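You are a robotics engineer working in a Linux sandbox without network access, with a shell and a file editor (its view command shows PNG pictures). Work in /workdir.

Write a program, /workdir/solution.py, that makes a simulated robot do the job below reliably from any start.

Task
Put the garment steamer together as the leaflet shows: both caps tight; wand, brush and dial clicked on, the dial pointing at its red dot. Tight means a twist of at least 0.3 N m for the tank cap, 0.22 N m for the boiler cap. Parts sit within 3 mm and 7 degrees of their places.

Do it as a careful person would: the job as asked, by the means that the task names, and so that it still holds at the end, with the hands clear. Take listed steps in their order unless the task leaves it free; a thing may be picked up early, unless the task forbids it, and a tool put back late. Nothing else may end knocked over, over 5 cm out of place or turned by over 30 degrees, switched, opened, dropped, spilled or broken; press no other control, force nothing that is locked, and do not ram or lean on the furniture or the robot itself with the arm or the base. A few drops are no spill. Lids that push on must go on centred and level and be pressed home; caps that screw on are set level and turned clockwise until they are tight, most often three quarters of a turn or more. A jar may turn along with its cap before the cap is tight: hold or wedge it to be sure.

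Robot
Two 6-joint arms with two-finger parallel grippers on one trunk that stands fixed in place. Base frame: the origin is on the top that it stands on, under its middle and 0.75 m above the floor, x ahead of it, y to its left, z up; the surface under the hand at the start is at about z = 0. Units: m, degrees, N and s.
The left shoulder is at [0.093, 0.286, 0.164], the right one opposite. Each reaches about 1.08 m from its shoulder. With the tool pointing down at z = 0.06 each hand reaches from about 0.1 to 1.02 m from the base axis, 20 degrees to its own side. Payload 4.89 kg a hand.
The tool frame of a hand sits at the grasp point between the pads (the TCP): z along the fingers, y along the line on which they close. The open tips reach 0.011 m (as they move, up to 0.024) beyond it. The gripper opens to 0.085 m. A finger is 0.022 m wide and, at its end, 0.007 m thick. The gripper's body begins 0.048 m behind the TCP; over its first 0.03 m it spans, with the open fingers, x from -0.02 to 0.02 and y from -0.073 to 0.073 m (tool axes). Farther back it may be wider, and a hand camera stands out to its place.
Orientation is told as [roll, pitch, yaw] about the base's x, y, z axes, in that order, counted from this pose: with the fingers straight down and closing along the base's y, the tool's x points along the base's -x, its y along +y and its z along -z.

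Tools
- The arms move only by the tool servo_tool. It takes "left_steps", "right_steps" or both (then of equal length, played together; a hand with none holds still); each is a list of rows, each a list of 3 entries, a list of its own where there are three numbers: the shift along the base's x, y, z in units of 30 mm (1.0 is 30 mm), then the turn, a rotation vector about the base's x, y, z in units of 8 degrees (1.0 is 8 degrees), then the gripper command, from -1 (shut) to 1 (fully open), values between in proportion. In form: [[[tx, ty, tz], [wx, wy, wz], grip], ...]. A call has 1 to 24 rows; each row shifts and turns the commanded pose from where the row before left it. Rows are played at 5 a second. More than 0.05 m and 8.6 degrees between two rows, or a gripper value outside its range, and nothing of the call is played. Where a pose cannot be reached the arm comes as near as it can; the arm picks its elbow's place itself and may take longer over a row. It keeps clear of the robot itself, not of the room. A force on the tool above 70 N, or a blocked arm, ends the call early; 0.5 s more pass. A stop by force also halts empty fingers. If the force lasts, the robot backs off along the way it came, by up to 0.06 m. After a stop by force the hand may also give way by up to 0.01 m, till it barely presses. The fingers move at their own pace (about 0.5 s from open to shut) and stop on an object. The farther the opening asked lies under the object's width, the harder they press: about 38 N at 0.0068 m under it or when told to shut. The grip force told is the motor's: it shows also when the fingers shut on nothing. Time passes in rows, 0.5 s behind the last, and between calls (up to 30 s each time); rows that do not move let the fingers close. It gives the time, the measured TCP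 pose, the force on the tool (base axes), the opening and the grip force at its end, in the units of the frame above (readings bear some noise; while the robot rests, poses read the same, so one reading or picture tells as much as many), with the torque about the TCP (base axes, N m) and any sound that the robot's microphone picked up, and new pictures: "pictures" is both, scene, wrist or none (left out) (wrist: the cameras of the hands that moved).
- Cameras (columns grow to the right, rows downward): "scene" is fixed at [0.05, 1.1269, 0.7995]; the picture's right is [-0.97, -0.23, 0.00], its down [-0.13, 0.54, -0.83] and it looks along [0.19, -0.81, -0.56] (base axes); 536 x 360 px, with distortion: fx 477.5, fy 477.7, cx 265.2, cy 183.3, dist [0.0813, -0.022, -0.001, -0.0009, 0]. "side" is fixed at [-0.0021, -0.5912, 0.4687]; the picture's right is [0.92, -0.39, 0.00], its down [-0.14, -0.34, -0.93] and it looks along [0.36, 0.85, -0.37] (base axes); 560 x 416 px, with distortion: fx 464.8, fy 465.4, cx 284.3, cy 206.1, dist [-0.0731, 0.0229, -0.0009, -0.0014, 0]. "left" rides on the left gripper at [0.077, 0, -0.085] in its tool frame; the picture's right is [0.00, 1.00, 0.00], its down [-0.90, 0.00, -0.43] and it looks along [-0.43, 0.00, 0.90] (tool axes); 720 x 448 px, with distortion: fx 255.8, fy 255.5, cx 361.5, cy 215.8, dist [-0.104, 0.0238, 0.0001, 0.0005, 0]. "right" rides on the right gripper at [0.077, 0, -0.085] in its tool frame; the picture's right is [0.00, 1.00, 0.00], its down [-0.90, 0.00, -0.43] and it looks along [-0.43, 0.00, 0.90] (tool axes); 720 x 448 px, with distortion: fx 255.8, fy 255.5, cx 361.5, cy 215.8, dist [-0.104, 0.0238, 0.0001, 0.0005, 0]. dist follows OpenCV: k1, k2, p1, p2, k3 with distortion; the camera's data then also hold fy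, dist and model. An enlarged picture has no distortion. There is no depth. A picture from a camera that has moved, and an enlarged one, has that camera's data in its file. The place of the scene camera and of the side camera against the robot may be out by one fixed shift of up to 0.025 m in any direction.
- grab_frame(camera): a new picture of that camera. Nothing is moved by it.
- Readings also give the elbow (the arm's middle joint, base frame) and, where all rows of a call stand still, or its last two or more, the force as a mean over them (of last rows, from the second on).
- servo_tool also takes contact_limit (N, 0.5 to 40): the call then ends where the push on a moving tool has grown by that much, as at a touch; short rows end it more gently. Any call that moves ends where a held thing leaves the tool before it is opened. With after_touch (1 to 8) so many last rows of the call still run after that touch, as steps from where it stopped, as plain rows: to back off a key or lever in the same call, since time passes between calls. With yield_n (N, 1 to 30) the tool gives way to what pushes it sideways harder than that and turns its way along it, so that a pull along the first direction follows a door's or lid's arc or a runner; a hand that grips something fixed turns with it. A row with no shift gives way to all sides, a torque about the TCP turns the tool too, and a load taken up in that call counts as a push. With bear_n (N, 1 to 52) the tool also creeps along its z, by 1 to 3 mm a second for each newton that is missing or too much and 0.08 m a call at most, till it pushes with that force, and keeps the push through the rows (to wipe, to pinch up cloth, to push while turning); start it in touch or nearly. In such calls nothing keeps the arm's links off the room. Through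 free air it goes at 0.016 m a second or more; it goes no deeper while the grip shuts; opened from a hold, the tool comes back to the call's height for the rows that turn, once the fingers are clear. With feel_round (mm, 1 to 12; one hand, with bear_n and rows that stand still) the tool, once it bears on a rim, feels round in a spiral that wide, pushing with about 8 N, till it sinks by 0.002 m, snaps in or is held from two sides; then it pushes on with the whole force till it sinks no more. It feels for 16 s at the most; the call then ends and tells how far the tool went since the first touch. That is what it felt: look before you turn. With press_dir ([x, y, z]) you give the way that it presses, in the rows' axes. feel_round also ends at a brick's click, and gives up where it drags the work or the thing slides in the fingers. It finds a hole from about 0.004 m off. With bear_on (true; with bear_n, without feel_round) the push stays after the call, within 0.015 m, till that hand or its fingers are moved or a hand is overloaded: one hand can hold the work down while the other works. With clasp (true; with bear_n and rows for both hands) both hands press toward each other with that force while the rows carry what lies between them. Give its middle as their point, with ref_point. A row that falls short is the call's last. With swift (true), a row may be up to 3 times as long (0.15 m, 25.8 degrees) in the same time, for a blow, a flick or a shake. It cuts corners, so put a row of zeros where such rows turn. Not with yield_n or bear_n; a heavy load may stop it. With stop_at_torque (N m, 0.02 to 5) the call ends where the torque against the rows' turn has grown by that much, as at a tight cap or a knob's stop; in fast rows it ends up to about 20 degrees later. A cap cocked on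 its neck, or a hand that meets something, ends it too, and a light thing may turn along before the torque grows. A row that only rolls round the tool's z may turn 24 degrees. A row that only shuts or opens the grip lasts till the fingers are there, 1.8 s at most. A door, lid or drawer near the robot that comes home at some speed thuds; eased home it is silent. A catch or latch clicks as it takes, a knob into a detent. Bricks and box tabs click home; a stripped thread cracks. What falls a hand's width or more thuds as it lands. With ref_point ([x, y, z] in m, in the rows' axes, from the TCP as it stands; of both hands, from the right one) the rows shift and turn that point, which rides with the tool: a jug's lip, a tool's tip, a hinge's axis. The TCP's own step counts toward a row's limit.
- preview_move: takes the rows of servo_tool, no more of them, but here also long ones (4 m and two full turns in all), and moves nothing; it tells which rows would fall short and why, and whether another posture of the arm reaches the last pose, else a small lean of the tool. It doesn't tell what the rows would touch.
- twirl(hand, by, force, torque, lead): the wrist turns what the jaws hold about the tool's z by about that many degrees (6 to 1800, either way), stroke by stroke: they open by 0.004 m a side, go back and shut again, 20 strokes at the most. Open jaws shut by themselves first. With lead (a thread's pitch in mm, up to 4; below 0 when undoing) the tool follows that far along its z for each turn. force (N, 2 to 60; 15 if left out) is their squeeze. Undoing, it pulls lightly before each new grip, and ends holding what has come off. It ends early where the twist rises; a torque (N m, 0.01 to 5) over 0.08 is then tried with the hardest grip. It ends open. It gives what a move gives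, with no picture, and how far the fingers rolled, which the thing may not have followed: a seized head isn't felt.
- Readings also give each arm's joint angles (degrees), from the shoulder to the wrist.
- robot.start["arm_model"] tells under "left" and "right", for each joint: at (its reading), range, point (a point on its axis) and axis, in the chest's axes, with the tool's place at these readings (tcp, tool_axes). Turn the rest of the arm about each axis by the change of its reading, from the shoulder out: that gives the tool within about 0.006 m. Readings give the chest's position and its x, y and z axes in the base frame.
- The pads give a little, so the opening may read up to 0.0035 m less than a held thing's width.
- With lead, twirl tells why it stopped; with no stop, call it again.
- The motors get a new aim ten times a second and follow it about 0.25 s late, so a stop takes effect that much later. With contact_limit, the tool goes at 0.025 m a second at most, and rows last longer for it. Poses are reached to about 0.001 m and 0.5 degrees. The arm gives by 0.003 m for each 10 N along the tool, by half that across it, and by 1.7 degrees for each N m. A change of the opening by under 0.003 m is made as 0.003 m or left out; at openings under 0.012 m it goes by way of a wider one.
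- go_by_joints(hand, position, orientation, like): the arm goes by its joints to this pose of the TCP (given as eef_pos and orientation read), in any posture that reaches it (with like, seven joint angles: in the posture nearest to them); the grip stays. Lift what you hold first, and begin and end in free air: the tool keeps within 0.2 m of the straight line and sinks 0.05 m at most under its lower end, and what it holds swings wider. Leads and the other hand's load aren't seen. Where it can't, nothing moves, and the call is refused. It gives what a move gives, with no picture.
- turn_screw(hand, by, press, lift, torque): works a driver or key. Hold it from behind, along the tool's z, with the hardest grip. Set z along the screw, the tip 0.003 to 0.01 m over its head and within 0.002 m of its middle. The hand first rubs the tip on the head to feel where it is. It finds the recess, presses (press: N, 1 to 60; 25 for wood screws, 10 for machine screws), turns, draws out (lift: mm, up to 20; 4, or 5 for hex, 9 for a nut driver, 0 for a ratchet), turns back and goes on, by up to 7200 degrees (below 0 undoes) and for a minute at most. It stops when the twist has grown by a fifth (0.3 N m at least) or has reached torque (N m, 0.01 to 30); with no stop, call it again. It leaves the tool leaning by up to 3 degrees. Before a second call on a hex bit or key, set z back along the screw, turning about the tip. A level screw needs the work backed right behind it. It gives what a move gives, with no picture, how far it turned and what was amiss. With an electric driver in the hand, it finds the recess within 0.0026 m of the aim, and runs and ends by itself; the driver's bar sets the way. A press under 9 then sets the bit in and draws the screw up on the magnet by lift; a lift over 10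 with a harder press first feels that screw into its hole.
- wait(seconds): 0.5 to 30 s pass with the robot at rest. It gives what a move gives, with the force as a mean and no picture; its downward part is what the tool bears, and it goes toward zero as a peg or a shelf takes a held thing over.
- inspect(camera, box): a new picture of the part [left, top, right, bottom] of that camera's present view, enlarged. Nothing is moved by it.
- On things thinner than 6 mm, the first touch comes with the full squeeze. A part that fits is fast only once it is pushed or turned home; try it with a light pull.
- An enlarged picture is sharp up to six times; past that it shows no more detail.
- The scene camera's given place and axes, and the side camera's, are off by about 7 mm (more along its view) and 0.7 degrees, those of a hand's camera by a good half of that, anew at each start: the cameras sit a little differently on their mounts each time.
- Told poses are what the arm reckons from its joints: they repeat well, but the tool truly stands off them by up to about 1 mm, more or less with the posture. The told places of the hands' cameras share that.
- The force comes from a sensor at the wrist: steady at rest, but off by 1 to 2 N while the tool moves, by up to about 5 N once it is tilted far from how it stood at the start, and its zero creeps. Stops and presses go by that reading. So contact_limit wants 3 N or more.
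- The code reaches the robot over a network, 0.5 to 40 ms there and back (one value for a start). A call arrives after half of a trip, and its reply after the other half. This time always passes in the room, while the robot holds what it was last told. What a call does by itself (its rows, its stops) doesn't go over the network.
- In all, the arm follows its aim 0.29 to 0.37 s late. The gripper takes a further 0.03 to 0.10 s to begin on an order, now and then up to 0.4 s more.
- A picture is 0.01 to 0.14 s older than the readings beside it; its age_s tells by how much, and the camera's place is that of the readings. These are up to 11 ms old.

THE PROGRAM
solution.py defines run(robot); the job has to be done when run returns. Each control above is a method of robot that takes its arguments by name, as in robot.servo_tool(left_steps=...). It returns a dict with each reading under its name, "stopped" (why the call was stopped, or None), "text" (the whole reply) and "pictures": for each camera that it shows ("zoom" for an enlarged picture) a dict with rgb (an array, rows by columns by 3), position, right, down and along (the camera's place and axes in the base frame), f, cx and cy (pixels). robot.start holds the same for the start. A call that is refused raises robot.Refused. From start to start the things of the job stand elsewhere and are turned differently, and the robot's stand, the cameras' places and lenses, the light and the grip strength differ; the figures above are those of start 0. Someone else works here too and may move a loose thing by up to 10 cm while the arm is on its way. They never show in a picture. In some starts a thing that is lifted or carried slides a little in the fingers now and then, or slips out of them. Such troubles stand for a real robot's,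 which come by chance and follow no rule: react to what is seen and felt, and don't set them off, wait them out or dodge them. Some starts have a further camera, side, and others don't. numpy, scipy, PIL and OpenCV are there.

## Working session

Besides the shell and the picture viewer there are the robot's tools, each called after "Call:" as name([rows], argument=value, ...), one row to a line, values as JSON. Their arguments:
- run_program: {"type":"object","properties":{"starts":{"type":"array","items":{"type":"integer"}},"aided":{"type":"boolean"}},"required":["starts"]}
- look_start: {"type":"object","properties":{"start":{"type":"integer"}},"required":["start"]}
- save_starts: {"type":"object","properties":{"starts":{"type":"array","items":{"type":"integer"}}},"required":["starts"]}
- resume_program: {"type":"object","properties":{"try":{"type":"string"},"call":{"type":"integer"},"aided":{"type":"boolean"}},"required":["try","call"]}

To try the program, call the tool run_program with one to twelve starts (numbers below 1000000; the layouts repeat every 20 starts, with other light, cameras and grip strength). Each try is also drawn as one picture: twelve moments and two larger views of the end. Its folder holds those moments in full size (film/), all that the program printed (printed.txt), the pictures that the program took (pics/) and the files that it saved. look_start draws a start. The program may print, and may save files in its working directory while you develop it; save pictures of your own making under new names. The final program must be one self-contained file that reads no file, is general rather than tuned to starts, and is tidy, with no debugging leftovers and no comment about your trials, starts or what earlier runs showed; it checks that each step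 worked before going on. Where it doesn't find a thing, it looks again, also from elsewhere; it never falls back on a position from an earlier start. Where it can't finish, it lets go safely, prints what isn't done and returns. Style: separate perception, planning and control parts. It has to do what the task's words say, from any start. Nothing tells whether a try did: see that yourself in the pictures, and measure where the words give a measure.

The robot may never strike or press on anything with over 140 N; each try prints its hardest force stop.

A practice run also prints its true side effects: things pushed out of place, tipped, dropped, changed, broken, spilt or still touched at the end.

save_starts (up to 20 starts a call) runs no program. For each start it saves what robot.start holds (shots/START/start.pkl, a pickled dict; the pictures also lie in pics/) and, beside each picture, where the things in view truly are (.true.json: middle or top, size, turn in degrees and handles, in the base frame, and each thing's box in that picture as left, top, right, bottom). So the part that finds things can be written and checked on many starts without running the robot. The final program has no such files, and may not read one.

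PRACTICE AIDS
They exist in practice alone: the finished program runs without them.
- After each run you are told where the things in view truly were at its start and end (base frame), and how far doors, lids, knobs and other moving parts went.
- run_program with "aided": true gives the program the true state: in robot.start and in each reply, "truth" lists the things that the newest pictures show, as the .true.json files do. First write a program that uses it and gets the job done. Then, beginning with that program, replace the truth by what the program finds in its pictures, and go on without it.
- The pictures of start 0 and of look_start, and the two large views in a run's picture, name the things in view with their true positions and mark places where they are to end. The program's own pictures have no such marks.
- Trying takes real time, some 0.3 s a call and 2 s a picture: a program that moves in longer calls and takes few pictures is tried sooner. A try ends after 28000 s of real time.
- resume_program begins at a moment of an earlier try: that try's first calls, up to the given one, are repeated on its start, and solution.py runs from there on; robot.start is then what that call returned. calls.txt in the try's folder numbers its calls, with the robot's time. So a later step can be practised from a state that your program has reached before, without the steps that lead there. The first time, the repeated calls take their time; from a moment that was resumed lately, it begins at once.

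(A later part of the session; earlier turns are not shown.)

```bash
cd /workdir; cp -r work/src work/src_v12; grep -v '    \. ' runs/064_start120/log.txt | cut -c1-220 | head -80
```

```text
  22.1 #18 find_base True (319.0 86.5 0.0 yaw 159.1 tilt 0.0)
  38.4 #27 calibrate (320.5 86.8 0.0 yaw 159.1 tilt 0.0) ([0.1, 2.1, -2.4], [-0.14, -0.17, -0.11])
  38.4 #27 survey 1 missing: []
  38.4 #27   found limescale trap (245.0 328.1 4.0 yaw 0.0 tilt 0.0) 0.53
  38.4 #27   found seal ring (219.7 -67.8 3.4 yaw 0.0 tilt 0.0) 0.74
  38.4 #27   found boiler cap (287.0 -51.3 4.0 yaw -0.0 tilt 0.0) 0.64
  38.4 #27   found dial (211.0 281.9 4.7 yaw -1.5 tilt 0.0) 0.53
  38.4 #27   found water tank (414.8 300.0 4.2 yaw -89.7 tilt 0.0) 0.62
  38.4 #27   found filter (330.0 326.3 3.7 yaw 0.0 tilt 0.0) 0.58
  38.4 #27   found tank cap (284.8 279.7 4.5 yaw 0.1 tilt 0.0) 0.55
  38.4 #27   found wand (428.2 -69.7 3.6 yaw -90.1 tilt 0.0) 0.54
  38.4 #27   found brush (363.8 -69.4 3.4 yaw -90.4 tilt 0.0) 0.76
  38.4 #27 hold brush (363.8 -69.4 3.4 yaw -90.4 tilt 0.0) lean 27 rest 0 depth 14 1s
  75.6 #30 confirm brush True (363.9 -69.4 2.1 yaw -90.7 tilt 0.0) [0.89] o2  
  75.6 #30 face brush (363.9 -69.4 2.1 yaw -90.7 tilt 0.0) c3 contrast 0.73 back 0.00
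  75.6 #30 hold brush (363.9 -69.4 2.1 yaw -90.7 tilt 0.0) lean 27 rest 0 depth 14 3s
  81.3 #34 confirm brush True (363.9 -68.9 3.6 yaw -90.6 tilt 0.0) [0.87, 0.81] o4  
  99.8 #45 load brush 0.8 moved [0.2, -0.6, -1.4] rot [-0.0, -0.0, -0.0] depth 14.4 (196.4 191.1 21.2 yaw 59.9 tilt 0.2) o5 
 104.7 #49 hold brush (196.1 192.3 0.0 yaw 60.0 tilt 0.0) lean 18 rest 0 depth 16 1s
 108.1 #52 confirm brush True (196.1 191.3 1.0 yaw 59.8 tilt 0.0) [0.86] o6  
 108.1 #52 face brush (196.1 191.3 1.0 yaw 59.8 tilt 0.0) c7 contrast 0.75 back 0.29
 108.1 #52 hold brush (196.1 191.3 1.0 yaw 59.8 tilt 0.0) lean 27 rest 0 depth 14 1s
 112.5 #55 confirm brush True (196.1 191.3 0.8 yaw 59.8 tilt 0.0) [0.85, 0.86] o8  
 123.6 #64 load brush 0.78 moved [0.1, -0.2, 0.0] rot [0.0, 0.0, 0.0] depth 14.8 (196.2 192.0 19.7 yaw 59.9 tilt 0.2) o9 
 128.9 #68 hold brush (196.1 192.3 0.0 yaw 60.0 tilt 0.0) lean 18 rest 0 depth 16 1s
 132.4 #71 confirm brush True (195.8 192.1 0.9 yaw 59.6 tilt 0.0) [0.86] o10  
 132.4 #71 face brush (195.8 192.1 0.9 yaw 59.6 tilt 0.0) c11 contrast 0.76 back 0.26
 132.4 #71 hold brush (195.8 192.1 0.9 yaw 59.6 tilt 0.0) lean 27 rest 0 depth 14 1s
 136.4 #74 confirm brush True (195.9 192.1 0.8 yaw 59.6 tilt 0.0) [0.84, 0.79] o12  
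 147.7 #83 load brush 0.74 moved [0.1, -0.5, -0.0] rot [0.0, -0.0, -0.0] depth 14.3 (196.2 191.7 19.8 yaw 60.0 tilt 0.2) o13 
 152.8 #87 hold brush (196.1 192.3 0.0 yaw 60.0 tilt 0.0) lean 18 rest 0 depth 16 1s
 156.1 #90 confirm brush True (195.6 191.8 1.0 yaw 60.0 tilt 0.0) [0.86] o14  
 156.1 #90 face brush (195.6 191.8 1.0 yaw 60.0 tilt 0.0) c15 contrast 0.77 back 0.27
 156.1 #90 hold brush (195.6 191.8 1.0 yaw 60.0 tilt 0.0) lean 27 rest 0 depth 14 2s
 160.3 #93 confirm brush True (195.7 191.8 0.9 yaw 60.0 tilt 0.0) [0.85, 0.86] o16  
 171.6 #102 load brush 0.73 moved [0.1, -0.4, -0.0] rot [-0.0, -0.0, -0.0] depth 14.2 (195.7 192.0 19.7 yaw 60.0 tilt 0.1) o17 
 176.9 #106 hold brush (196.1 192.3 0.0 yaw 60.0 tilt 0.0) lean 18 rest 0 depth 16 4s
 180.4 #109 confirm brush True (196.1 192.3 0.9 yaw 59.9 tilt 0.0) [0.86] o18  
 180.4 #109 face brush (196.1 192.3 0.9 yaw 59.9 tilt 0.0) c19 contrast 0.77 back 0.29
 180.4 #109 hold brush (196.1 192.3 0.9 yaw 59.9 tilt 0.0) lean 18 rest 0 depth 16 3s
 184.5 #112 confirm brush True (196.2 192.4 0.8 yaw 59.9 tilt 0.0) [0.84, 0.76] o20  
 195.6 #121 load brush 0.72 moved [0.1, -0.5, -0.0] rot [-0.0, 0.0, -0.0] depth 15.5 (196.5 191.6 20.1 yaw 59.9 tilt 0.1) o21 
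 200.8 #125 hold brush (196.1 192.3 0.0 yaw 60.0 tilt 0.0) lean 18 rest 0 depth 16 2s
 204.0 #128 confirm brush True (196.0 192.2 0.8 yaw 59.6 tilt 0.0) [0.86] o22  
 204.0 #128 face brush (196.0 192.2 0.8 yaw 59.6 tilt 0.0) c23 contrast 0.75 back 0.30
 204.0 #128 hold brush (196.0 192.2 0.8 yaw 59.6 tilt 0.0) lean 27 rest 0 depth 14 2s
 208.2 #131 confirm brush True (196.2 192.2 0.7 yaw 59.6 tilt 0.0) [0.79, 0.77] o24  
 219.5 #140 load brush 0.73 moved [0.2, -0.5, 0.0] rot [0.0, 0.0, -0.0] depth 14.0 (196.7 191.2 20.3 yaw 60.3 tilt 0.1) o25 
 225.3 #144 Traceback (most recent call last):
  File "solution.py", line 1946, in run
    try: _run(_Proxy(robot))
         ~~~~^^^^^^^^^^^^^^^
  File "solution.py", line 1960, in _quick
    _upright(job, part); job.lift_off(); load = s.load; o = s.origins[part][:2, 3]; b = s.poses[BASE][:2, 3]
    ~~~~~~~~^^^^^^^^^^^
  File "solution.py", line 1955, in _upright
    raise Trouble('not upright')
<run_path>.Trouble: not upright
```

```bash
cd /workdir; cat work/src/d_plan.py
```

```text
# ------------------------------------------------------------------------------------------------
# Planning
# ------------------------------------------------------------------------------------------------

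LEAN = 56  # how far the hand may lean from straight down
DEPTHS = range(12, -3, -2)  # how much deeper than its nominal place a pinch may go, in mm


class Trouble(Exception):
    """A step did not go as planned."""


class Wrist:
    """Ties a pose of the tool to the places of the wrist's joints and to the last one's angle, its roll."""

    RANGE = 168
    RADIUS = 0.065

    def __init__(self, start, side):
        model = start["arm_model"][side]
        points, along = np.array(model["point"]), np.array(model["tool_axes"][2])
        self.length = (model["tcp"] - points[-2]) @ along
        centre = model["tcp"] - self.length * along
        self.offset = (centre - points[0]) @ model["axis"][1]
        self.links = np.linalg.norm(points[-2] - centre), (points[-3] - points[-2]) @ model["axis"][1]
        self.shoulder = start["chest position"] + points[0]
        self.column = self.shoulder * [1, 1, 0]
        self.span = np.linalg.norm(np.cross(np.diff(points[2:5], axis=0), model["axis"][1]), axis=1).sum()

    def _axes(self, position, along):
        """The axis of the elbow, and the tool's x at no roll."""
        centre = position - self.length * along - self.column
        pan = heading(centre) - math.degrees(math.asin(np.clip(self.offset / np.hypot(*centre[:2]), -1, 1)))
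        elbow = turn(z=pan)[:3, 1]
        return elbow, unit(np.cross(elbow, along))

    def pose(self, position, along, roll):
        x = self._axes(position, along)[1]
        T = shift(*position)
        T[:3, :3] = np.c_[x, np.cross(along, x), along]
        return T @ turn(z=roll)

    def roll(self, T):
        return heading((inv(self.pose(T[:3, 3], T[:3, 2], 0)) @ T)[:, 0])

    def joints(self, T):
        """Points along the middle of the wrist's housings."""
        elbow, x = self._axes(T[:3, 3], T[:3, 2])
        steps = [T[:3, 3] - self.length * T[:3, 2], *[self.links[0] / 2 * x] * 2, *[self.links[1] / 2 * elbow] * 2]
        return np.cumsum(steps, axis=0)

    def admits(self, T):
        """Whether the arm reaches the pose with a bent elbow, and with its last joint in range."""
        stretch = np.cross(self.joints(T)[-1] - self.shoulder, self._axes(T[:3, 3], T[:3, 2])[0])
        return np.linalg.norm(stretch) < self.span - 10 * MM and abs(self.roll(T)) < self.RANGE

    def between(self, start, goal, shares):
        """Poses on the straight way from start to goal, along which the last joint stays in range."""
        first, last = self.roll(start), self.roll(goal)
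        mixes = ((share, start + share * (goal - start)) for share in shares)
        return [self.pose(T[:3, 3], unit(T[:3, 2]), first + share * (last - first)) for share, T in mixes]

    def swung(self, pan, reach, height):
        """The pose, fingers down, with the whole arm swung round to `pan`."""
        return shift(*self.column) @ turn(z=pan) @ shift(reach, self.offset, height) @ DOWN


class Planner:
    """Chooses holds, viewpoints and routes that keep clear of what is known to stand about."""

    BACK = 0.555      # the boxes at the back of the bench begin here
    CLUTTER = 0.12    # to the sides of the job's things, other things may pile up this high
    RIM = 0.01        # the height of the trays' rims
    TRAVEL = 0.2      # the height to which the hand must be able to rise wherever it goes
    CEILING = 0.38
    TRUNK = 0.09      # the robot's own trunk ends here
    BENCH = tuple(itertools.product((0.2, 0.33, 0.45), (0.0, 0.1, 0.19)))  # places between the trays

    def __init__(self, scene, wrist):
        self.scene, self.wrist = scene, wrist
        self.blocked = []  # poses of the tool at which the fingers met something unforeseen

    def _room(self, points, without):
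        """How far points keep from the things and from the bounds of the work area."""
        bodies = self.scene.bodies()
        x, y, z = points.T
        farthest, across = [T[0, 3] + 0.03 for _, T in bodies], [T[1, 3] for _, T in bodies] or [0]
        outside = np.maximum(min(across) - y, y - max(across)) - 0.06
        least = min(max([self.BACK, *farthest]) - x.max(), (z - np.minimum(outside, self.CLUTTER)).min())
        for shape, T in self.scene.bodies(without):
            local = apply(inv(T), points)
            near = np.all((local > shape.low - 0.08) & (local < shape.high + 0.08), axis=1)
            if near.any():
                least = min(least, shape.distance(local[near]).min())
        return least

    def clearance(self, tool, gap, handled=None):
        """How much room the hand and its load have. At a part that is `handled`, the fingers may come low."""
        points, load = [gripper(gap).skin, CAMERA_BODY.skin], self.scene.load
        if load and not handled:
            points.append(apply(load.pose, load.part.shape.skin))
        points, joints = apply(tool, np.concatenate(points)), self.wrist.joints(tool)
        lowest = CAMERA_BODY.lowest(tool) if handled else points[:, 2].min()
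        least = min(self._room(points, handled), lowest - self.RIM)
        if tilt(tool) < 170:
            least = min(least, min(self._room(joints, None), joints[:, 2].min() - self.RIM) - Wrist.RADIUS)
        return least

    def _reachable(self, tool):
        return self.wrist.admits(raised(tool, max(self.TRAVEL - tool[2, 3], 0)))

    def clear_above(self, tool, gap):
        """The pose, raised until the hand is free there."""
        for height in np.arange(0, max(self.CEILING - tool[2, 3], MM), 0.01):
            if self.clearance(raised(tool, height), gap) > 15 * MM:
                return raised(tool, height)
        return None

    def route(self, start, goal, gap):
        """Up, across and down again, no higher than is needed."""
        length = np.linalg.norm((goal - start)[:2, 3])
        swing = abs(self.wrist.roll(goal) - self.wrist.roll(start)) + angle_between(start[:3, 2], goal[:3, 2])
        if length < 5 * MM and swing < 3:
            return [goal]
        shares = np.linspace(0, 1, int(length / 0.012 + swing / 8) + 2)
        for level in np.arange(max(start[2, 3], goal[2, 3], 0.06), self.CEILING, 0.01):
            ends = [raised(T, level - T[2, 3]) for T in (start, goal)]
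            needed = min([12 * MM] + [self.clearance(raised(T, 0.5), gap) - MM for T in ends])
            if all(self.clearance(T, gap) > needed for T in self.wrist.between(*ends, shares)):
                return [end for end, T in zip(ends, (start, goal)) if level > T[2, 3] + MM] + [goal]
        raise Trouble("there is no free way")

    def vantage(self, point, azimuth, back, height, gap):
        """A free pose with the camera `height` over a point and `back` from it towards `azimuth`."""
        for swerve, nearer in itertools.product((0, 20, -20, 45, -45, 90, -90, 135, -135, 180), (0, 0.04)):
            camera = shift(*point) @ turn(z=azimuth + swerve) @ shift(back, 0, height) @ turn(x=180)
            tool = self.clear_above(shift(x=-nearer) @ camera @ shift(*-CAMERA_AT), gap)
            if tool is not None and self._reachable(tool):
                return tool
        raise Trouble("there is no free place to look from")

    def _merit(self, hold, T, roll):
        """Rates the hand's pose at a part that is at T, by its clearance and the wrist's way from `roll`."""
        tool, gap = hold.tool_at(T), hold.grip.open_gap
        if tilt(tool) < 180 - LEAN or not self._reachable(tool):
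            return -np.inf
        if tilt(tool) < 170 and self.wrist.joints(tool)[:, 0].min() < self.TRUNK + Wrist.RADIUS:
            return -np.inf
        near, least = stand_off(hold, T), np.inf
        for pose in tool, (tool + near) / 2, near, raised(near, 0.03), raised(near, 0.07):
            least = min(least, self.clearance(pose, gap, hold.part))
            if least < 2 * MM:
                return -np.inf
        blocked = sum(np.linalg.norm((tool - other)[:3, 3]) < 15 * MM and abs(tool[:3, 1] @ other[:3, 1]) > 0.85
                      and angle_between(tool[:3, 2], other[:3, 2]) < 10 for other in self.blocked)
        return min(least / MM, 14) - abs(self.wrist.roll(tool) - roll) / 40 - 30 * blocked

    def hold(self, part, tool, doubt=None):
        """The best way to take a part, to fit it if it stands upright or else to turn it over; or None.

        `doubt` rates the ground under fingertips that come down lower than a tray's rim.
        """
        T, grip = self.scene.poses[part], part.grip
        holds = [Hold(part, grip, inv(frame @ DOWN @ shift(z=-tip_reach(grip.held_gap)))) for frame in grip.frames()]
        if part.reversible and tilt(T) > 90:
            T = self.scene.poses[part] = T @ part.end_for_end

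        def merit(hold):
            taking = hold.tool_at(T)
            rating = self._merit(hold, T, self.wrist.roll(tool))
            if doubt and rating > -np.inf and gripper(grip.held_gap).lowest(taking) < self.RIM - 2 * MM:
                rating -= sum(doubt(apply(taking, footprint(grip, side))) for side in (-1, 1))
            if part.marks and rating > -np.inf and self.scene.ready_for(part):
                rating += self._merit(hold, self.scene.seat(part), self.wrist.roll(taking))
            return rating

        turning = functools.partial(self._turning_hold, T=T, roll=self.wrist.roll(tool))
        return best_by(merit, holds) or turning(pinch_holds(part, T)) or turning(pinch_holds(part, T, awkward=True))

    def hindrance(self, part, tool):
        """A loose neighbour that can be put aside, and without which the part could be taken."""
        poses = self.scene.poses
        loose = [other for other in STEPS[STEPS.index(part) + 1:] if other in poses and not other.holder]
        for other in sorted(loose, key=lambda other: np.linalg.norm((poses[other] - poses[part])[:3, 3]))[:2]:
            T = poses.pop(other)
            freed = self.hold(part, tool)
            poses[other] = T
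            if freed and self.hold(other, tool):
                return other
        raise Trouble("it cannot be reached")

    def _turning_hold(self, holds, T, roll):
        """Of these holds, one that turns a fallen part towards upright, or else lays it where that can be done next."""
        merits = [self._merit(hold, T, roll) + 40 * hold.advances(T) + 20 * (hold.rest is None) + hold.depth / MM / 2
                  for hold in holds]
        in_turn = (holds[i] for i in np.argsort(merits)[::-1][:60] if merits[i] > -np.inf)
        return next((hold for hold in in_turn if self._leads_on(hold, T)), None)

    def _leads_on(self, hold, T):
        """Whether a part that is taken at T can be brought to where its hold says."""
        if hold.rest is None:
            return any(self._merit(hold, self.scene.seat(hold.part) @ spin, 0) > -np.inf for spin in hold.part.spins)
        return any(merit > -np.inf for merit, _ in self._landings(hold, T))

    def _spots(self, part, T):
        """Level places: where things stood, the bench away from the trays, and for a short while the tank's socket."""
        scene = self.scene
        on_trays = [scene.origins.get(other, scene.poses.get(other, T))[:2, 3] for other in STEPS]
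        spots = [shift(*origin[:3, 3]) for other, origin in scene.origins.items() if not other.holder]
        spots += [shift(*xy) for xy in self.BENCH if np.linalg.norm(np.subtract(on_trays, xy), axis=1).min() > 0.09]
        return [*spots, scene.seat(TANK)] if STEPS.index(part) < STEPS.index(TANK) else spots

    def _landings(self, hold, T):
        """The poses in which a held part could be put down as its hold says, each with its merit.

        If that brings it no nearer to upright, it must lie so that the next hold can.
        """
        part, roll, advances = hold.part, self.wrist.roll(hold.tool_at(T)), hold.advances(T)
        if hold.rights and part.holder and part in self.scene.origins:
            for yaw in range(0, 360, 30 if part.round else 180):
                pose = self.scene.origins[part] @ turn(z=yaw)
                yield self._merit(hold, pose, roll) + 40, pose
        rest = shift(*-apply(hold.rest, part.shape.middle)[:2]) @ hold.rest
        sequels = [later for later in ([] if advances else pinch_holds(part, rest))
                   if later.advances(rest) and self._leads_on(later, shift(*T[:2, 3]) @ rest)]
        for spot, yaw in itertools.product(self._spots(part, T), range(0, 360, 30)):
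            pose = spot @ turn(z=yaw) @ rest
            room = self._room(apply(raised(pose, 12 * MM), part.shape.skin), part)
            merit = self._merit(hold, pose, roll) + min(room / MM, 40) / 4 if room > 6 * MM else -np.inf
            if merit > -np.inf and not advances:
                merit += max((self._merit(later, pose, roll) for later in sequels), default=-np.inf)
            yield merit, pose

    def landing(self, hold, T):
        """The best pose in which to put down a held part that is now at T."""
        merit, pose = max(self._landings(hold, T), key=lambda landing: landing[0], default=(-np.inf, None))
        if merit == -np.inf:
            raise Trouble("there is no room to put it down")
        return pose

    def spin(self, tool):
        """The turn about its seat with which the load is best put on; a cap is left room to be screwed."""
        load, part = self.scene.load, self.scene.load.part
        roll = -Wrist.RANGE if part.twist else self.wrist.roll(tool)
        best = best_by(lambda spin: self._merit(load, self.scene.seat(part) @ spin, roll), part.spins)
        if best is None:
            load.give_up()
            raise Trouble("its seat cannot be reached with this hold")
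        return best


def best_by(merit, options):
    """The option with the highest merit; None if there is none that will do."""
    merits = [merit(option) for option in options]
    return options[int(np.argmax(merits))] if max(merits, default=-np.inf) > -np.inf else None


def pinch_holds(part, T, awkward=False):
    """The holds on a part that lies at T, each with a rest in which the hand could put it down again.

    A slender part, which comes in a holder, may also be fitted straight from such a hold.
    In `awkward` holds the fingers barely open, may close on a slant and hold by their very tips.
    """
    holds, narrow = [], [dataclasses.replace(grip, play=6) for grip in (*part.pinches, *part.end_pinches)]
    for grip in narrow if awkward else part.pinches:
        slant = 0.56 if awkward else 0.14 if grip.turns is ALL_ROUND else 0.3
        level = [frame for frame in grip.frames() if abs((T @ frame)[2, 1]) < slant]
        for frame, lean in itertools.product(level[::len(level) // 12 + 1], range(0, 360, 9)):
            tips = frame @ turn(y=lean) @ DOWN
            spin = turn(z=-heading(frame[:, 0])) if part.round else np.eye(4)
            for rest in (rest @ spin for rest in part.rests):
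                leans = 180 - tilt(T @ tips), 180 - tilt(rest @ tips)
                turned = angle_between(rest[2, :3], T[2, :3]) > 45
                if max(leans) < (LEAN if turned else 36 if awkward else 23) and not (turned and tilt(rest) > 135):
                    options = at_depths(Hold(part, grip, inv(tips), rest), T, (4, 1, -2) if awkward else DEPTHS)
                    holds += itertools.islice(options, 3 if awkward else 1)
    return holds + [dataclasses.replace(hold, rest=None) for hold in holds if hold.rights and part.holder]


def at_depths(hold, T, depths):
    """The hold, given for the fingertips, at those of these further depths (mm) that the part and the floor allow."""
    shape, grip = hold.part.shape, hold.grip
    shut, closing, opened = gripper(grip.held_gap), gripper((grip.width + 3) * MM), gripper(grip.open_gap)
    floor = -6 * MM if grip.soft else MM  # a soft part may be let go a little above its place
    for deeper in depths:
        trial = dataclasses.replace(hold, pose=shift(z=tip_reach(grip.held_gap) - deeper * MM) @ hold.pose)
        way = (shift(z=back) @ trial.pose for back in np.linspace(0, trial.depth, 5))
        if (shut.lowest(trial.tool_at(T)) > shape.lowest(T) + MM and shut.lowest(trial.tool_at(hold.rest)) > floor
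                and closing.distance(apply(trial.pose, shape.skin)).min() > 0
                and all(opened.distance(apply(pose, shape.skin)).min() > 0.5 * MM for pose in way)):
            yield trial


def stand_off(hold, T):
    """The tool's pose with the fingertips drawn back clear of a part at T."""
    return hold.tool_at(T) @ shift(z=-hold.depth - 12 * MM)


def footprint(grip, side):
    """The points, in the tool frame, over which a fingertip comes down and closes."""
    across = side * np.linspace((grip.width / 2 + 2) * MM, grip.open_gap / 2 + 11 * MM, 24)
    return np.array(list(itertools.product(np.linspace(-13, 13, 14) * MM, across, [tip_reach(grip.held_gap)])))
```

```bash
cd /workdir; cat work/src/f_job.py
```

```text
# ------------------------------------------------------------------------------------------------
# The job
# ------------------------------------------------------------------------------------------------

# Places of the TCP (x, y, yaw) from which the bench is looked over: first the middle, then further out.
STATIONS = (
    [(0.3, 0.26, 0), (0.4, 0.26, 0), (0.4, 0.08, 0), (0.3, 0.08, 0), (0.3, -0.1, 0), (0.4, -0.1, 0)],
    [(0.4, -0.1, 90), (0.2, -0.1, 90), (0.42, 0.08, 180), (0.25, 0.08, 180), (0.2, 0.26, -90), (0.38, 0.26, -90)])
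STATION_HEIGHT = 0.28
ATTEMPTS = 6
ANGLE_TOLERANCE = 7


class Job:
    def __init__(self, robot):
        self.arm, self.idle_arm = Arm(robot, "right"), Arm(robot, "left")
        self.camera = Camera(robot, self.arm)
        self.scene = Scene()
        self.planner = Planner(self.scene, self.arm.wrist)
        self.first_views, self.askew = [], []

    # Getting about and looking

    def make_room(self):
        """Swings the idle arm round to the back, away from the bench."""
        self.arm.move(shift(0.33, 0, 0.3) @ DOWN)
        for pan, reach in ((15, 0.33), (65, 0.33), (115, 0.33), (165, 0.42)):
            self.idle_arm.move(self.idle_arm.wrist.swung(pan, reach, 0.36))

    def go(self, goal):
        for waypoint in self.planner.route(self.arm.aim, goal, self.arm.gap):
            self.arm.move(waypoint, 30 * MM if self.scene.load else 48 * MM)
            self.check_grip()

    def view(self, points=None):
        return self.camera.view(points, self.scene.load)

    def look(self, points, azimuth, back=0.02, height=0.13):
        """A view of the points from above, with the camera `back` from them towards `azimuth`."""
        top = np.r_[points.mean(0)[:2], points[:, 2].max()]
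        self.go(self.planner.vantage(top, azimuth, back, height, self.arm.gap))
        return self.view(points)

    def survey(self, wanted):
        """Looks the bench over and notes where the things are, until the wanted one is among them."""
        views = []
        for stations in STATIONS:
            for x, y, yaw in stations:
                self.go(self.planner.clear_above(shift(x, y, STATION_HEIGHT) @ turn(z=yaw) @ DOWN, self.arm.gap))
                views.append(self.view())
                views[-1].compare(self.first_views)
            if wanted is BASE and not self.scene.find_base(views):
                continue
            if not self.first_views:
                self.calibrate(views)
            self.scene.find_parts(views, wanted)
            if wanted in self.scene.poses:
                return
        raise Trouble(f"the {wanted.name} is nowhere to be seen")

    def calibrate(self, views):
        """Learns how the camera sits on the hand and how it shows white, from views of the base from four sides."""
        middle = apply(self.scene.poses[BASE], np.array([0, 0, 0.05]))
        around = []
        for azimuth in (120, 210, 300, 20):
            self.go(self.planner.vantage(middle, azimuth, 0.03, 0.2, self.arm.gap))
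            around.append(self.view())
        mount = self.scene.calibrate(views + around)
        if mount is None:
            raise Trouble("the base did not stay in its place")
        self.camera.mount, self.first_views = mount, list(views)
        self.camera.tint = tint_of(BASE.shape, self.scene.poses[BASE], around)
        for view in views:
            view.balance(self.camera.tint)

    def locate(self, part):
        """Measures a part from above, after a new search if it has moved. Returns the view."""
        for _ in range(3):
            if part not in self.scene.poses:
                self.survey(part)
            hold, T = self.planner.hold(part, self.arm.pose), self.scene.poses[part]
            view = self.look(part.shape.box(T, 10 * MM), heading((hold.tool_at(T) if hold else self.arm.pose)[:, 0]))
            self.scene.check_ends(part, view)
            if self.scene.confirm(part, [view]):
                return view
        raise Trouble("it is not where it seemed to be")

    def find_front(self, part, overhead):
        """Tells front from back, with looks from the sides until one shows the marks."""
        views, sides = [overhead], [self.scene.poses[part] @ turn(z=angle) for angle in (0, 180)]
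        for T in sorted(sides, key=lambda T: T[0, :3] @ part.marks.normal):
            if self.scene.face(part, views) > UNDECIDED:
                return
            spots = apply(T, np.array(part.marks.spots) * MM)
            region = np.r_[spots - 0.02, spots + 0.02]
            views.append(self.look(region, heading(T[:3, :3] @ part.marks.normal), 0.11, 0.11))
        if not self.scene.face(part, views):
            raise Trouble("its front cannot be told from its back")

    # Handling

    def take(self, part):
        """Finds a part and closes the fingers on it, or on another that has to be put aside first."""
        scene, arm = self.scene, self.arm
        overhead = self.locate(part)
        if part.marks and (tilt(scene.poses[part]) < LEAN or part.holder):
            self.find_front(part, overhead)
        hold = self.planner.hold(part, arm.pose, functools.partial(unevenness, overhead))
        if hold is None:
            self.take(self.planner.hindrance(part, arm.pose))
            return scene.load.give_up()
        if hold.rest is not None:
            hold.landing = self.planner.landing(hold, scene.poses[part])
        arm.set_opening(hold.grip.open_gap)
        self.go(stand_off(hold, scene.poses[part]))
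        close = self.view(part.shape.box(scene.poses[part], 6 * MM))
        if not (scene.check_ends(part, close) and scene.confirm(part, [overhead, close])):
            raise Trouble("it does not lie as it seemed to")
        T = scene.poses[part]
        goal = hold.tool_at(T)
        if arm.probe(goal, 6, 5 * MM) and np.linalg.norm((goal - arm.pose)[:3, 3]) > hold.depth / 4:
            self.planner.blocked.append(goal)
            raise Trouble("the fingers met something")
        # The tips reach further as they close; if that may be onto a tray's rim, the arm gets time to give.
        stages = 5 if gripper(hold.grip.held_gap).lowest(goal) < Planner.RIM - MM else 1
        for opening in np.linspace(arm.opening, (hold.grip.width - hold.grip.squeeze) * MM, stages + 1)[1:]:
            arm.set_opening(opening)
        # The pads centre and square the part; along them it stays as it stood.
        error = inv(arm.pose) @ goal
        hold.pose = shift(error[0, 3], 0, error[2, 3]) @ turn(y=rotation_vector(error)[1]) @ hold.pose
        scene.origins.setdefault(part, scene.poses.pop(part))
        scene.load = hold
        self.check_grip()
        if hold.grip.soft and T[2, 3] < Planner.RIM:
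            self.check_free(T)

    def check_grip(self):
        load, arm = self.scene.load, self.arm
        if load and not (arm.gripping and load.grip.held_gap - 4 * MM < arm.gap < (load.grip.width + 4) * MM):
            self.scene.lose_load()
            raise Trouble("it is not properly in the fingers")

    def check_free(self, T):
        """A soft part that does not give in the fingers, even when lifted a little, is stuck and is left at T."""
        arm, grip = self.arm, self.scene.load.grip
        if arm.gap > grip.held_gap + 8 * MM:
            arm.lift(6 * MM)
            if arm.gap > grip.held_gap + 8 * MM:
                arm.lift(-6 * MM)
                self.release(T)
                raise Trouble("it is stuck fast where it lies")

    def check_load(self):
        """Looks how the load sits in the fingers. One that has nearly slid out is to be taken anew."""
        load = self.scene.load
        view = self.view(load.part.shape.box(self.arm.pose @ shift(z=6 * MM) @ load.pose, 8 * MM))
        self.scene.measure_load(view, self.arm.gap)
        if load.rest is None and load.depth < 4 * MM:
            load.give_up()
            raise Trouble("it has slid too far in the fingers")

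    def lift_off(self):
        """Lifts the load clear; one that is caught is let down again and left."""
        arm, start = self.arm, self.arm.aim
        if arm.probe(raised(start, 0.025), 10, 5 * MM):
            arm.move(start, 5 * MM)
            self.release(arm.pose @ self.scene.load.pose)
            raise Trouble("it is caught on something")
        self.check_grip()

    def set_down(self):
        """Puts the load into its holder or down on a free, level place, the way up that its hold says."""
        load, arm = self.scene.load, self.arm
        landing = self.planner.landing(load, arm.pose @ load.pose) if load.landing is None else load.landing
        at_origin = np.allclose(landing[:, 3], self.scene.origins[load.part][:, 3])
        rim = load.part.holder.high[2] if load.part.holder and at_origin else 0
        self.lift_off()
        self.go(raised(load.tool_at(landing), rim + 0.02))
        self.check_load()
        self.go(raised(load.tool_at(landing), rim + 0.012))
        arm.probe(raised(load.tool_at(landing), -8 * MM), 4, 3 * MM)
        if 0 < rim < 2 * (arm.pose @ load.pose - landing)[2, 3]:
            arm.feel_in(8)
        self.release(raised(landing, max((arm.pose @ load.pose - landing)[2, 3] - 2 * MM, 0)))

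    def release(self, T):
        """Opens the fingers from the load, which is left at T, and draws the hand back."""
        load, arm = self.scene.load, self.arm
        self.scene.load, self.scene.poses[load.part] = None, T
        arm.set_opening(max(arm.opening, load.grip.open_gap))
        arm.move(arm.aim @ shift(z=-load.depth - 14 * MM), 15 * MM)

    def back_off(self):
        """Brings the hand into free air after trouble. A part that is caught is left where it is."""
        scene, arm = self.scene, self.arm
        if scene.load and not arm.gripping:
            scene.lose_load()
        if scene.load and scene.load.grip.soft and arm.slipped:
            scene.load.give_up()
        if arm.gripping and not scene.load:
            arm.set_opening(min(arm.gap + 10 * MM, FULL_GAP))
        if arm.probe(arm.aim @ shift(z=-0.04), 10, 5 * MM) and scene.load:
            self.release(arm.pose @ scene.load.pose)

    # Fitting

    def site(self, part):
        """Points round the place where a part meets its host."""
        reach = part.shape.high[:2].max() + 20 * MM
        corners = np.array(list(itertools.product((-reach, reach), (-reach, reach), (part.entry * MM,))))
        return apply(self.scene.seat(part), corners)

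    def load_is_down(self):
        """Whether the load has gone into its place as far as it does before it is fastened."""
        load = self.scene.load
        return self.arm.clicked or self.scene.misfit(load.part, self.arm.pose @ load.pose)[1] < load.part.loose + 2.5

    def insert(self, part):
        """Carries the load over its host, lines it up by sight and lowers it until it rests."""
        scene, arm = self.scene, self.arm
        self.lift_off()
        arm.clicked = False

        def above_seat(height):
            return scene.load.tool_at(scene.seat(part) @ shift(z=height * MM) @ spin)

        for _ in range(3):
            spin = self.planner.spin(arm.pose)
            overhead = self.look(self.site(part), heading(above_seat(0)[:, 0]), 0)
            self.check_load()
            if scene.confirm_host(part.host, [overhead]):
                break
            self.survey(BASE)
        for _ in range(3):
            self.go(above_seat(part.entry + 10))
            self.check_load()
            if not scene.confirm_host(part.host, [overhead, self.view(self.site(part))]):
                raise Trouble(f"the {part.host.name} is not where it was")
            for height in (part.entry + 3, -4):
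                if arm.probe(above_seat(height), 10 if part.clicks else 5, 3 * MM):
                    break
            if not self.load_is_down():
                self.check_grip()
                arm.feel_in(12)
            way_out = max(above_seat(part.entry + 10)[2, 3] - arm.aim[2, 3], 0)
            if self.load_is_down() or arm.probe(raised(arm.aim, way_out), 8, 3 * MM):
                return
            overhead = self.view(self.site(part))
        scene.load.give_up()
        raise Trouble("it does not go on")

    def slide_down(self, part):
        """Levels a held ring that hangs askew on its neck and lowers it; there it does not give in the fingers."""
        load, arm = self.scene.load, self.arm
        T = arm.pose @ load.pose
        if arm.gap < (load.grip.width - 4) * MM:
            self.release(T)
            raise Trouble("the fingers missed it")
        home = shift(*self.scene.seat(part)[:3, 3]) @ turn(z=heading(T[:, 0]))
        arm.probe(load.tool_at(raised(home, (part.entry - 10) * MM)), 15, 2 * MM)
        arm.probe(load.tool_at(raised(home, -4 * MM)), 5, 3 * MM)
        if self.scene.misfit(part, arm.pose @ load.pose)[1] > 12:
            arm.feel_in(12)

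    def screw_on(self, part, fresh):
        """Screws the held cap on with the wrist in line with it; tells whether it came tight."""
        load, arm = self.scene.load, self.arm
        foot = (arm.pose @ load.pose)[:3, 3]
        grip_height = part.grip.tips[2] * MM + tip_reach(part.grip.held_gap)
        square = arm.wrist.pose(foot + grip_height * UP, -UP, arm.wrist.roll(arm.pose))
        if np.linalg.norm((square - arm.pose)[:2, 3]) > MM or tilt(arm.pose) < 179:
            shut = arm.opening
            arm.set_opening(part.grip.open_gap)
            arm.move(square, 3 * MM)
            arm.set_opening(shut)
            load.pose = inv(arm.pose) @ shift(*foot)
        if fresh:
            arm.start_thread(min(300, Wrist.RANGE - arm.wrist.roll(arm.pose)))
        tight = arm.tighten(part.twist + 0.15, part.pitch)
        self.release(self.scene.seat(part))
        return tight

    def click_on(self, part):
        """Pushes the held part home, with the shut fingers if need be; tells whether it clicked."""
        arm = self.arm
        if not arm.clicked:
            arm.probe(raised(arm.aim, -14 * MM), 17, 2 * MM)
        self.release(self.scene.seat(part))
        if not arm.clicked and tilt(arm.pose) > 165:
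            above = arm.aim
            arm.set_opening(0)
            arm.probe(raised(above, -25 * MM), 30, 2 * MM)
            arm.move(above, 10 * MM)
            arm.set_opening(part.grip.open_gap)
        return arm.clicked

    def looks_home(self, part):
        """Checks by sight that a part is in its place; a second look from elsewhere settles a doubt."""
        region = np.r_[self.site(part), part.shape.box(self.scene.seat(part), 10 * MM)]
        first = self.view(region)
        if self.scene.confirm_seated(part, [first]):
            return True
        self.scene.poses.setdefault(part, self.scene.seat(part))
        return self.scene.confirm_seated(part, [first, self.look(region, heading(self.arm.pose[:, 0]) + 90, 0.07)])

    def install(self, part):
        """Fits one part and checks it by sight; raises Trouble if this attempt fails."""
        scene = self.scene
        for _ in range(5):
            if not scene.load:
                self.take(part)
            T = self.arm.pose @ scene.load.pose
            if scene.load.part is part and (scene.load.rest is None or scene.hangs(part, T)):
                break
            self.set_down()
        else:
            raise Trouble("it does not stay upright")
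        fresh = not scene.aligned(part, T)
        if scene.hangs(part, T):
            self.slide_down(part)
        elif fresh:
            self.insert(part)
        if part.twist:
            fast = self.screw_on(part, fresh)
        elif part.clicks:
            fast = self.click_on(part)
        else:
            fast = True
            self.release(scene.seat(part))
        if not (self.looks_home(part) and fast):
            raise Trouble("it is not home")
        if scene.misfit(part, scene.poses[part])[3] > ANGLE_TOLERANCE:
            self.askew.append(part)  # Pulling it off again would lift the whole steamer.
        scene.fitted.append(part)
        self.arm.clicked = False

    def persist(self, step, thing):
        for _ in range(ATTEMPTS):
            try:
                return step(thing)
            except Trouble as trouble:
                print(f"{thing.name}: {trouble}")
                with contextlib.suppress(Trouble):
                    self.back_off()
        raise Trouble(f"gave up on the {thing.name}")

    def run(self):
        self.make_room()
        self.persist(self.survey, BASE)
        for part in STEPS:
            self.persist(self.install, part)
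            print(f"{part.name}: fitted")

    def withdraw(self):
        """Leaves the hand empty and clear of the things."""
        with contextlib.suppress(Trouble):
            if self.scene.load:
                self.scene.load.give_up()
                self.set_down()
        with contextlib.suppress(Trouble):
            if self.scene.load:
                self.arm.probe(raised(self.arm.aim, -self.arm.aim[2, 3]), 4)
                self.release(self.arm.pose @ self.scene.load.pose)
            self.arm.lift(0.05)


def run(robot):
    job = Job(robot)
    try:
        job.run()
    except Trouble as trouble:
        print(f"Stopped: {trouble}")
    job.withdraw()
    left = [part.name for part in STEPS if part not in job.scene.fitted]
    left += [f"{part.name} (askew)" for part in job.askew]
    print(f"Not done: {', '.join(left)}" if left else "The steamer is put together.")
```

```bash
cd /workdir; cat work/src/b_product.py
```

```text
# ------------------------------------------------------------------------------------------------
# The product and the hand
# ------------------------------------------------------------------------------------------------

# Middle hue, half width of the hue and least saturation of each colour.
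HUES = {"purple": (282, 38, 0.18), "blue": (218, 12, 0.45), "sky": (205, 12, 0.3),
        "green": (135, 25, 0.3), "red": (10, 14, 0.5)}
SATURATION, BRIGHTNESS = 1, 2
ALL_ROUND = range(0, 360, 15)


@dataclasses.dataclass
class Marks:
    """Spots that tell a thing's front from the `turns` at which it otherwise looks the same.

    They are lower in one channel than the places `beside` them, face along `normal`, and are looked for
    within `slack` of their places.
    """
    spots: list
    beside: list
    normal: tuple
    channel: int
    turns: tuple = (0, 180)
    slack: int = 1


@dataclasses.dataclass
class Grip:
    """A way to hold a part: the fingertips' middle, the width between them, and the hand's turns.

    The fingers close across the part's axis, or along it if `endwise`. They come down `play` wider than it is.
    """
    tips: tuple
    width: float
    turns: tuple = ALL_ROUND
    squeeze: float = 12
    soft: bool = False
    endwise: bool = False
    play: float = 11

    @property
    def open_gap(self):
        return (self.width + self.play) * MM

    @property
    def held_gap(self):
        return (self.width - self.squeeze * self.soft) * MM

    def frames(self):
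        """Frames at the tips in the part's frame, whose y is the line on which the fingers close."""
        return [shift(*np.array(self.tips) * MM) @ turn(z=angle) @ turn(x=90 * self.endwise) for angle in self.turns]


@dataclasses.dataclass(eq=False)
class Thing:
    """A part, and how it goes onto its host.

    It ends at `seat` in the host's frame. It first meets the host `entry` above that, and rests
    `loose` above it until it is clicked on or screwed to `twist` (N m) on a thread of `pitch`.
    It is fitted by its `grip`, from above; by its `pinches` it is turned over if it has fallen,
    and by its `end_pinches` it is taken out if its middle is hemmed in.
    It begins in a `holder` if it has one, and is `reversible` if it goes on either way up.
    """
    name: str
    shape: Shape
    host: "Thing" = None
    seat: tuple = (0, 0, 0)
    entry: float = 0
    loose: float = 0
    grip: Grip = None
    pinches: tuple = ()
    end_pinches: tuple = ()
    marks: Marks = None
    holder: Shape = None
    reversible: bool = False
    clicks: bool = False
    twist: float = 0
    pitch: float = 0

    @property
    def round(self):
        return self.shape.solids[0].round

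    @property
    def on_host(self):
        return shift(*np.array(self.seat) * MM)

    @property
    def on_base(self):
        return self.host.on_base @ self.on_host if self.host else np.eye(4)

    @property
    def end_for_end(self):
        return shift(z=self.shape.solids[0].high) @ turn(y=180)

    @property
    def spins(self):
        """The turns about its seat with which it may be put on."""
        return [turn(z=angle) for angle in ([0] if self.marks else range(0, 360, 10))]

    def rests(self):
        """The poses in which it can lie on the level z = 0, upright first."""
        def settled(T):
            return raised(T, -self.shape.lowest(T))

        def on_side(angle):
            leans = [settled(turn(y=90 + lean) @ turn(z=angle)) for lean in range(-18, 19)]
            return min(leans, key=lambda T: apply(T, self.shape.middle)[2])

        if self.reversible:
            return [np.eye(4)]
        return [np.eye(4), settled(turn(y=180)), *map(on_side, range(0, 360, 180 if self.round else 90))]


def dot(radius, angle, colour=None):
    a = math.radians(angle)
    return Solid(radius, (50.15, 50.15), colour, at=(45 + 20.5 * math.cos(a), -30 + 20.5 * math.sin(a)))


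BASE = Thing("base", Shape(
    Solid((100, 55), (0, 50), "white", sharp=False),
    Solid((32.8, 46.8), (50, 64), "purple", at=(-60, 0), bore=(28.8, 42.8), lead=2),
    Solid((14.35, 12.35), (50, 68), "purple", at=(74, 22), bore=(9.4, 7.4), lead=2),
    Solid(15, (50, 72), at=(14, 22), bore=9.7, lead=1.2, bevel=0.4),
    Solid(3, (50, 60), at=(45, -30), bevel=1),
    dot(2.7, 180), dot(0.95, 135), dot(1.4, 90), dot(1.9, 45)))

TRAP = Thing(
    "limescale trap",
    Shape(Solid(8.5, (0, 40), "metal"), Solid(13.5, (40, 43), "metal"), Solid(7, (43, 55), "metal", bevel=1)),
    BASE, seat=(14, 22, 32), entry=40, grip=Grip((0, 0, 45), 14, squeeze=9),
    pinches=[Grip((0, 0, 54), 14), Grip((0, 0, 57), 14), Grip((0, 0, 10), 17), Grip((0, 0, 27), 17)],
    end_pinches=[Grip((0, 0, 27.5), 55, endwise=True)], holder=Shape(Solid(12.4, (0, 18), bore=9.2)))

RING = Thing(
    "seal ring", Shape(Solid(21, (0, 8), "red", bore=15.8)),
    BASE, seat=(14, 22, 50), entry=37, grip=Grip((0, 0, 1.5), 42, squeeze=17, soft=True),
    pinches=[Grip((0, 0, 4), 42, squeeze=17, soft=True)], reversible=True)

BOILER_CAP = Thing(
    "boiler cap", Shape(Solid(21, (0, 35), "black", hollow=(15.5, 30), bevel=1.6)),
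    BASE, seat=(14, 22, 58), entry=29, loose=6, grip=Grip((0, 0, 15), 42), pinches=[Grip((0, 0, 17.5), 42)],
    twist=0.22, pitch=2)

DIAL = Thing(
    "dial",
    Shape(Solid(15, (0, 16), "purple", hollow=(3.3, 10), bevel=1.3), Solid((7, 1.4), (16.6, 16.6), at=(-7.5, 0))),
    BASE, seat=(45, -30, 51), entry=9, loose=1, grip=Grip((0, 0, 6), 30), pinches=[Grip((0, 0, 8), 30)], clicks=True,
    marks=Marks([(-x, 0, 16) for x in range(3, 13)], [(0, 4, 0), (0, -4, 0)], (0, 0, 1), SATURATION,
                turns=range(0, 360, 4)))

TANK = Thing(
    "water tank",
    Shape(Solid((28, 42), (0, 70), "sky"), Solid(18, (70, 82), "sky", bore=13.2, lead=1, bevel=0.4),
          tolerance=0.7 * MM),
    BASE, seat=(-60, 0, 50), entry=14, grip=Grip((0, 0, 50), 56, turns=(90, 270)),
    pinches=[Grip((0, 0, 41), 56, turns=(90, 270)),
             *(Grip((0, y, 35), 70, turns=(90, 270), endwise=True) for y in (-33, 33))],
    end_pinches=[Grip((0, y, 55), 56, turns=(90, 270)) for y in (-28, 28)],
    marks=Marks([(x, -42, z) for x in range(-6, 7) for z in (27.8, 41, 54.3)], [(0, 0, 4), (0, 0, -4)],
                (0, -1, 0), SATURATION, slack=2))

FILTER = Thing(
    "filter", Shape(Solid(12, (0, 55)), Solid(16.5, (55, 58), "green"), Solid(7, (58, 70), "green", bevel=1)),
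    TANK, seat=(0, 0, 27), entry=55, grip=Grip((0, 0, 60), 14, squeeze=9),
    pinches=[Grip((0, 0, 69), 14), Grip((0, 0, 72), 14), Grip((0, 0, 14), 24), Grip((0, 0, 42), 24)],
    end_pinches=[Grip((0, 0, 35), 70, endwise=True)], holder=Shape(Solid(16, (0, 19), bore=12.7)))

TANK_CAP = Thing(
    "tank cap", Shape(Solid(23, (0, 31), "blue", hollow=(18.5, 27), bevel=1.5)),
    TANK, seat=(0, 0, 71), entry=26, loose=6, grip=Grip((0, 0, 11), 46), pinches=[Grip((0, 0, 15.5), 46)],
    twist=0.3, pitch=3)

WAND = Thing(
    "wand",
    Shape(Solid((40, 15.8), (99, 133.3), "white"), Solid((40, 15.8), (77, 99), foot=(13.5, 15.8)),
          Solid((39, 16.6), (97, 101), sharp=False),  # covers the seam between these two, which are flush
          Solid(14, (19, 77), "purple"), Solid((9, 7), (0, 19), sharp=False), tolerance=0.7 * MM),
    BASE, seat=(74, 22, 50), entry=18, loose=1.4, grip=Grip((0, 0, 110), 32, turns=(0, 180)), clicks=True,
    pinches=[*(Grip((0, 0, z), 28) for z in (40, 50, 62)), Grip((0, 0, 108), 32, turns=(0, 180))],
    marks=Marks([(x, -16.5, 107.5) for x in range(-25, 26, 10)] + [(x, -16.5, 95.5) for x in (-10, 0, 10)],
                [(5, 0, 0), (-5, 0, 0)], (0, -1, 0), BRIGHTNESS, slack=3),
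    holder=Shape(Solid((14, 12), (0, 17), bore=(9.6, 7.6))))

BRUSH = Thing(
    "brush",
    Shape(Solid((43.4, 19.5), (0, 17.3), "purple", hollow=((40.5, 16.5), 13)),
          Solid((39, 4.6), (2, 14), "black", at=(0, -24), sharp=False)),
    WAND, seat=(0, 0, 121), entry=14, loose=1, grip=Grip((0, -4.5, 6), 48, turns=(0, 180)), clicks=True,
    pinches=[Grip((0, -4.5, 8.6), 48, turns=(0, 180)),
             *(Grip((x, 0, 8.6), 17.3, turns=(0, 180), endwise=True) for x in (-34, 34))],
    end_pinches=[Grip((x, -4.5, 8.6), 48, turns=(0, 180)) for x in (-32, 32)],
    marks=Marks([(x, -25, 13) for x in range(-34, 35, 2)], [(0, 20, 5)], (0, 0, 1), BRIGHTNESS))

STEPS = (TRAP, RING, BOILER_CAP, DIAL, TANK, FILTER, TANK_CAP, WAND, BRUSH)


@functools.lru_cache(None)
def assembly(count):
    """The shape of the base with the first parts fitted to it."""
    solids = [solid.moved(thing.on_base[:3, 3]) for thing in (BASE, *STEPS[:count]) for solid in thing.shape.solids]
    return Shape(*solids, tolerance=(0.7 if count else 0.35) * MM)


FULL_GAP = 85 * MM
DOWN = np.diag([-1.0, 1.0, -1.0, 1.0])  # the tool with its fingers straight down
CAMERA_AT = np.array([77, 0, -85]) * MM
CAMERA_BODY = Shape(Solid((30, 22), (-130, -76), at=(80, 0)), spacing=8 * MM)


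def tip_reach(gap):
    """How far the fingertips stand beyond the TCP; their links swing on an arc."""
    return math.sqrt(0.0575 ** 2 - (gap / 2 - 0.0055) ** 2) - 0.033


@functools.lru_cache(None)
def gripper_shape(gap_mm):
    half, tip = gap_mm / 2, tip_reach(gap_mm * MM) / MM
    finger = [(11.3, 0, 7.6, tip - 38, tip), (12, 7, 14, tip - 38, tip - 8), (14, 7, 24, tip - 45, tip - 24),
              (20, 2, 32, -95, tip - 38)]
    blocks = [Solid((x, (outer - inner) / 2), (back, front), at=(0, side * (half + (inner + outer) / 2)))
              for x, inner, outer, back, front in finger for side in (-1, 1)]
    return Shape(*blocks, Solid((20, 25), (-80, -48)), Solid(42, (-200, -78)), spacing=6 * MM)


def gripper(gap):
    """The gripper's shape in the tool frame at an opening."""
    return gripper_shape(round(gap / MM))


@dataclasses.dataclass
class Hold:
    """A part as it sits in the fingers: `pose` is in the tool frame.

    If it is not to be fitted from this hold, `rest` is the way up that it is to be put down,
    and `landing` the place for that, once one is chosen.
    """
    part: Thing
    grip: Grip
    pose: np.ndarray
    rest: np.ndarray = None
    landing: np.ndarray = None

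    @property
    def rights(self):
        """Whether the part is left upright."""
        return self.rest is None or tilt(self.rest) < 1

    @property
    def depth(self):
        """How far the fingertips reach past the part's near end."""
        skin = apply(self.pose, self.part.shape.skin)
        return tip_reach(self.grip.held_gap) - skin[np.abs(skin[:, 0]) < 14 * MM, 2].min()

    def advances(self, T):
        """Whether a part that is taken at T is left upright, or at least nearer to that."""
        return self.rights or tilt(self.rest) < tilt(T) - 45

    def tool_at(self, T):
        """The tool's pose when the part is at T."""
        return T @ inv(self.pose)

    def give_up(self):
        """Notes that the part is to be put down rather than fitted."""
        if self.rest is None:
            self.rest = np.eye(4)
```

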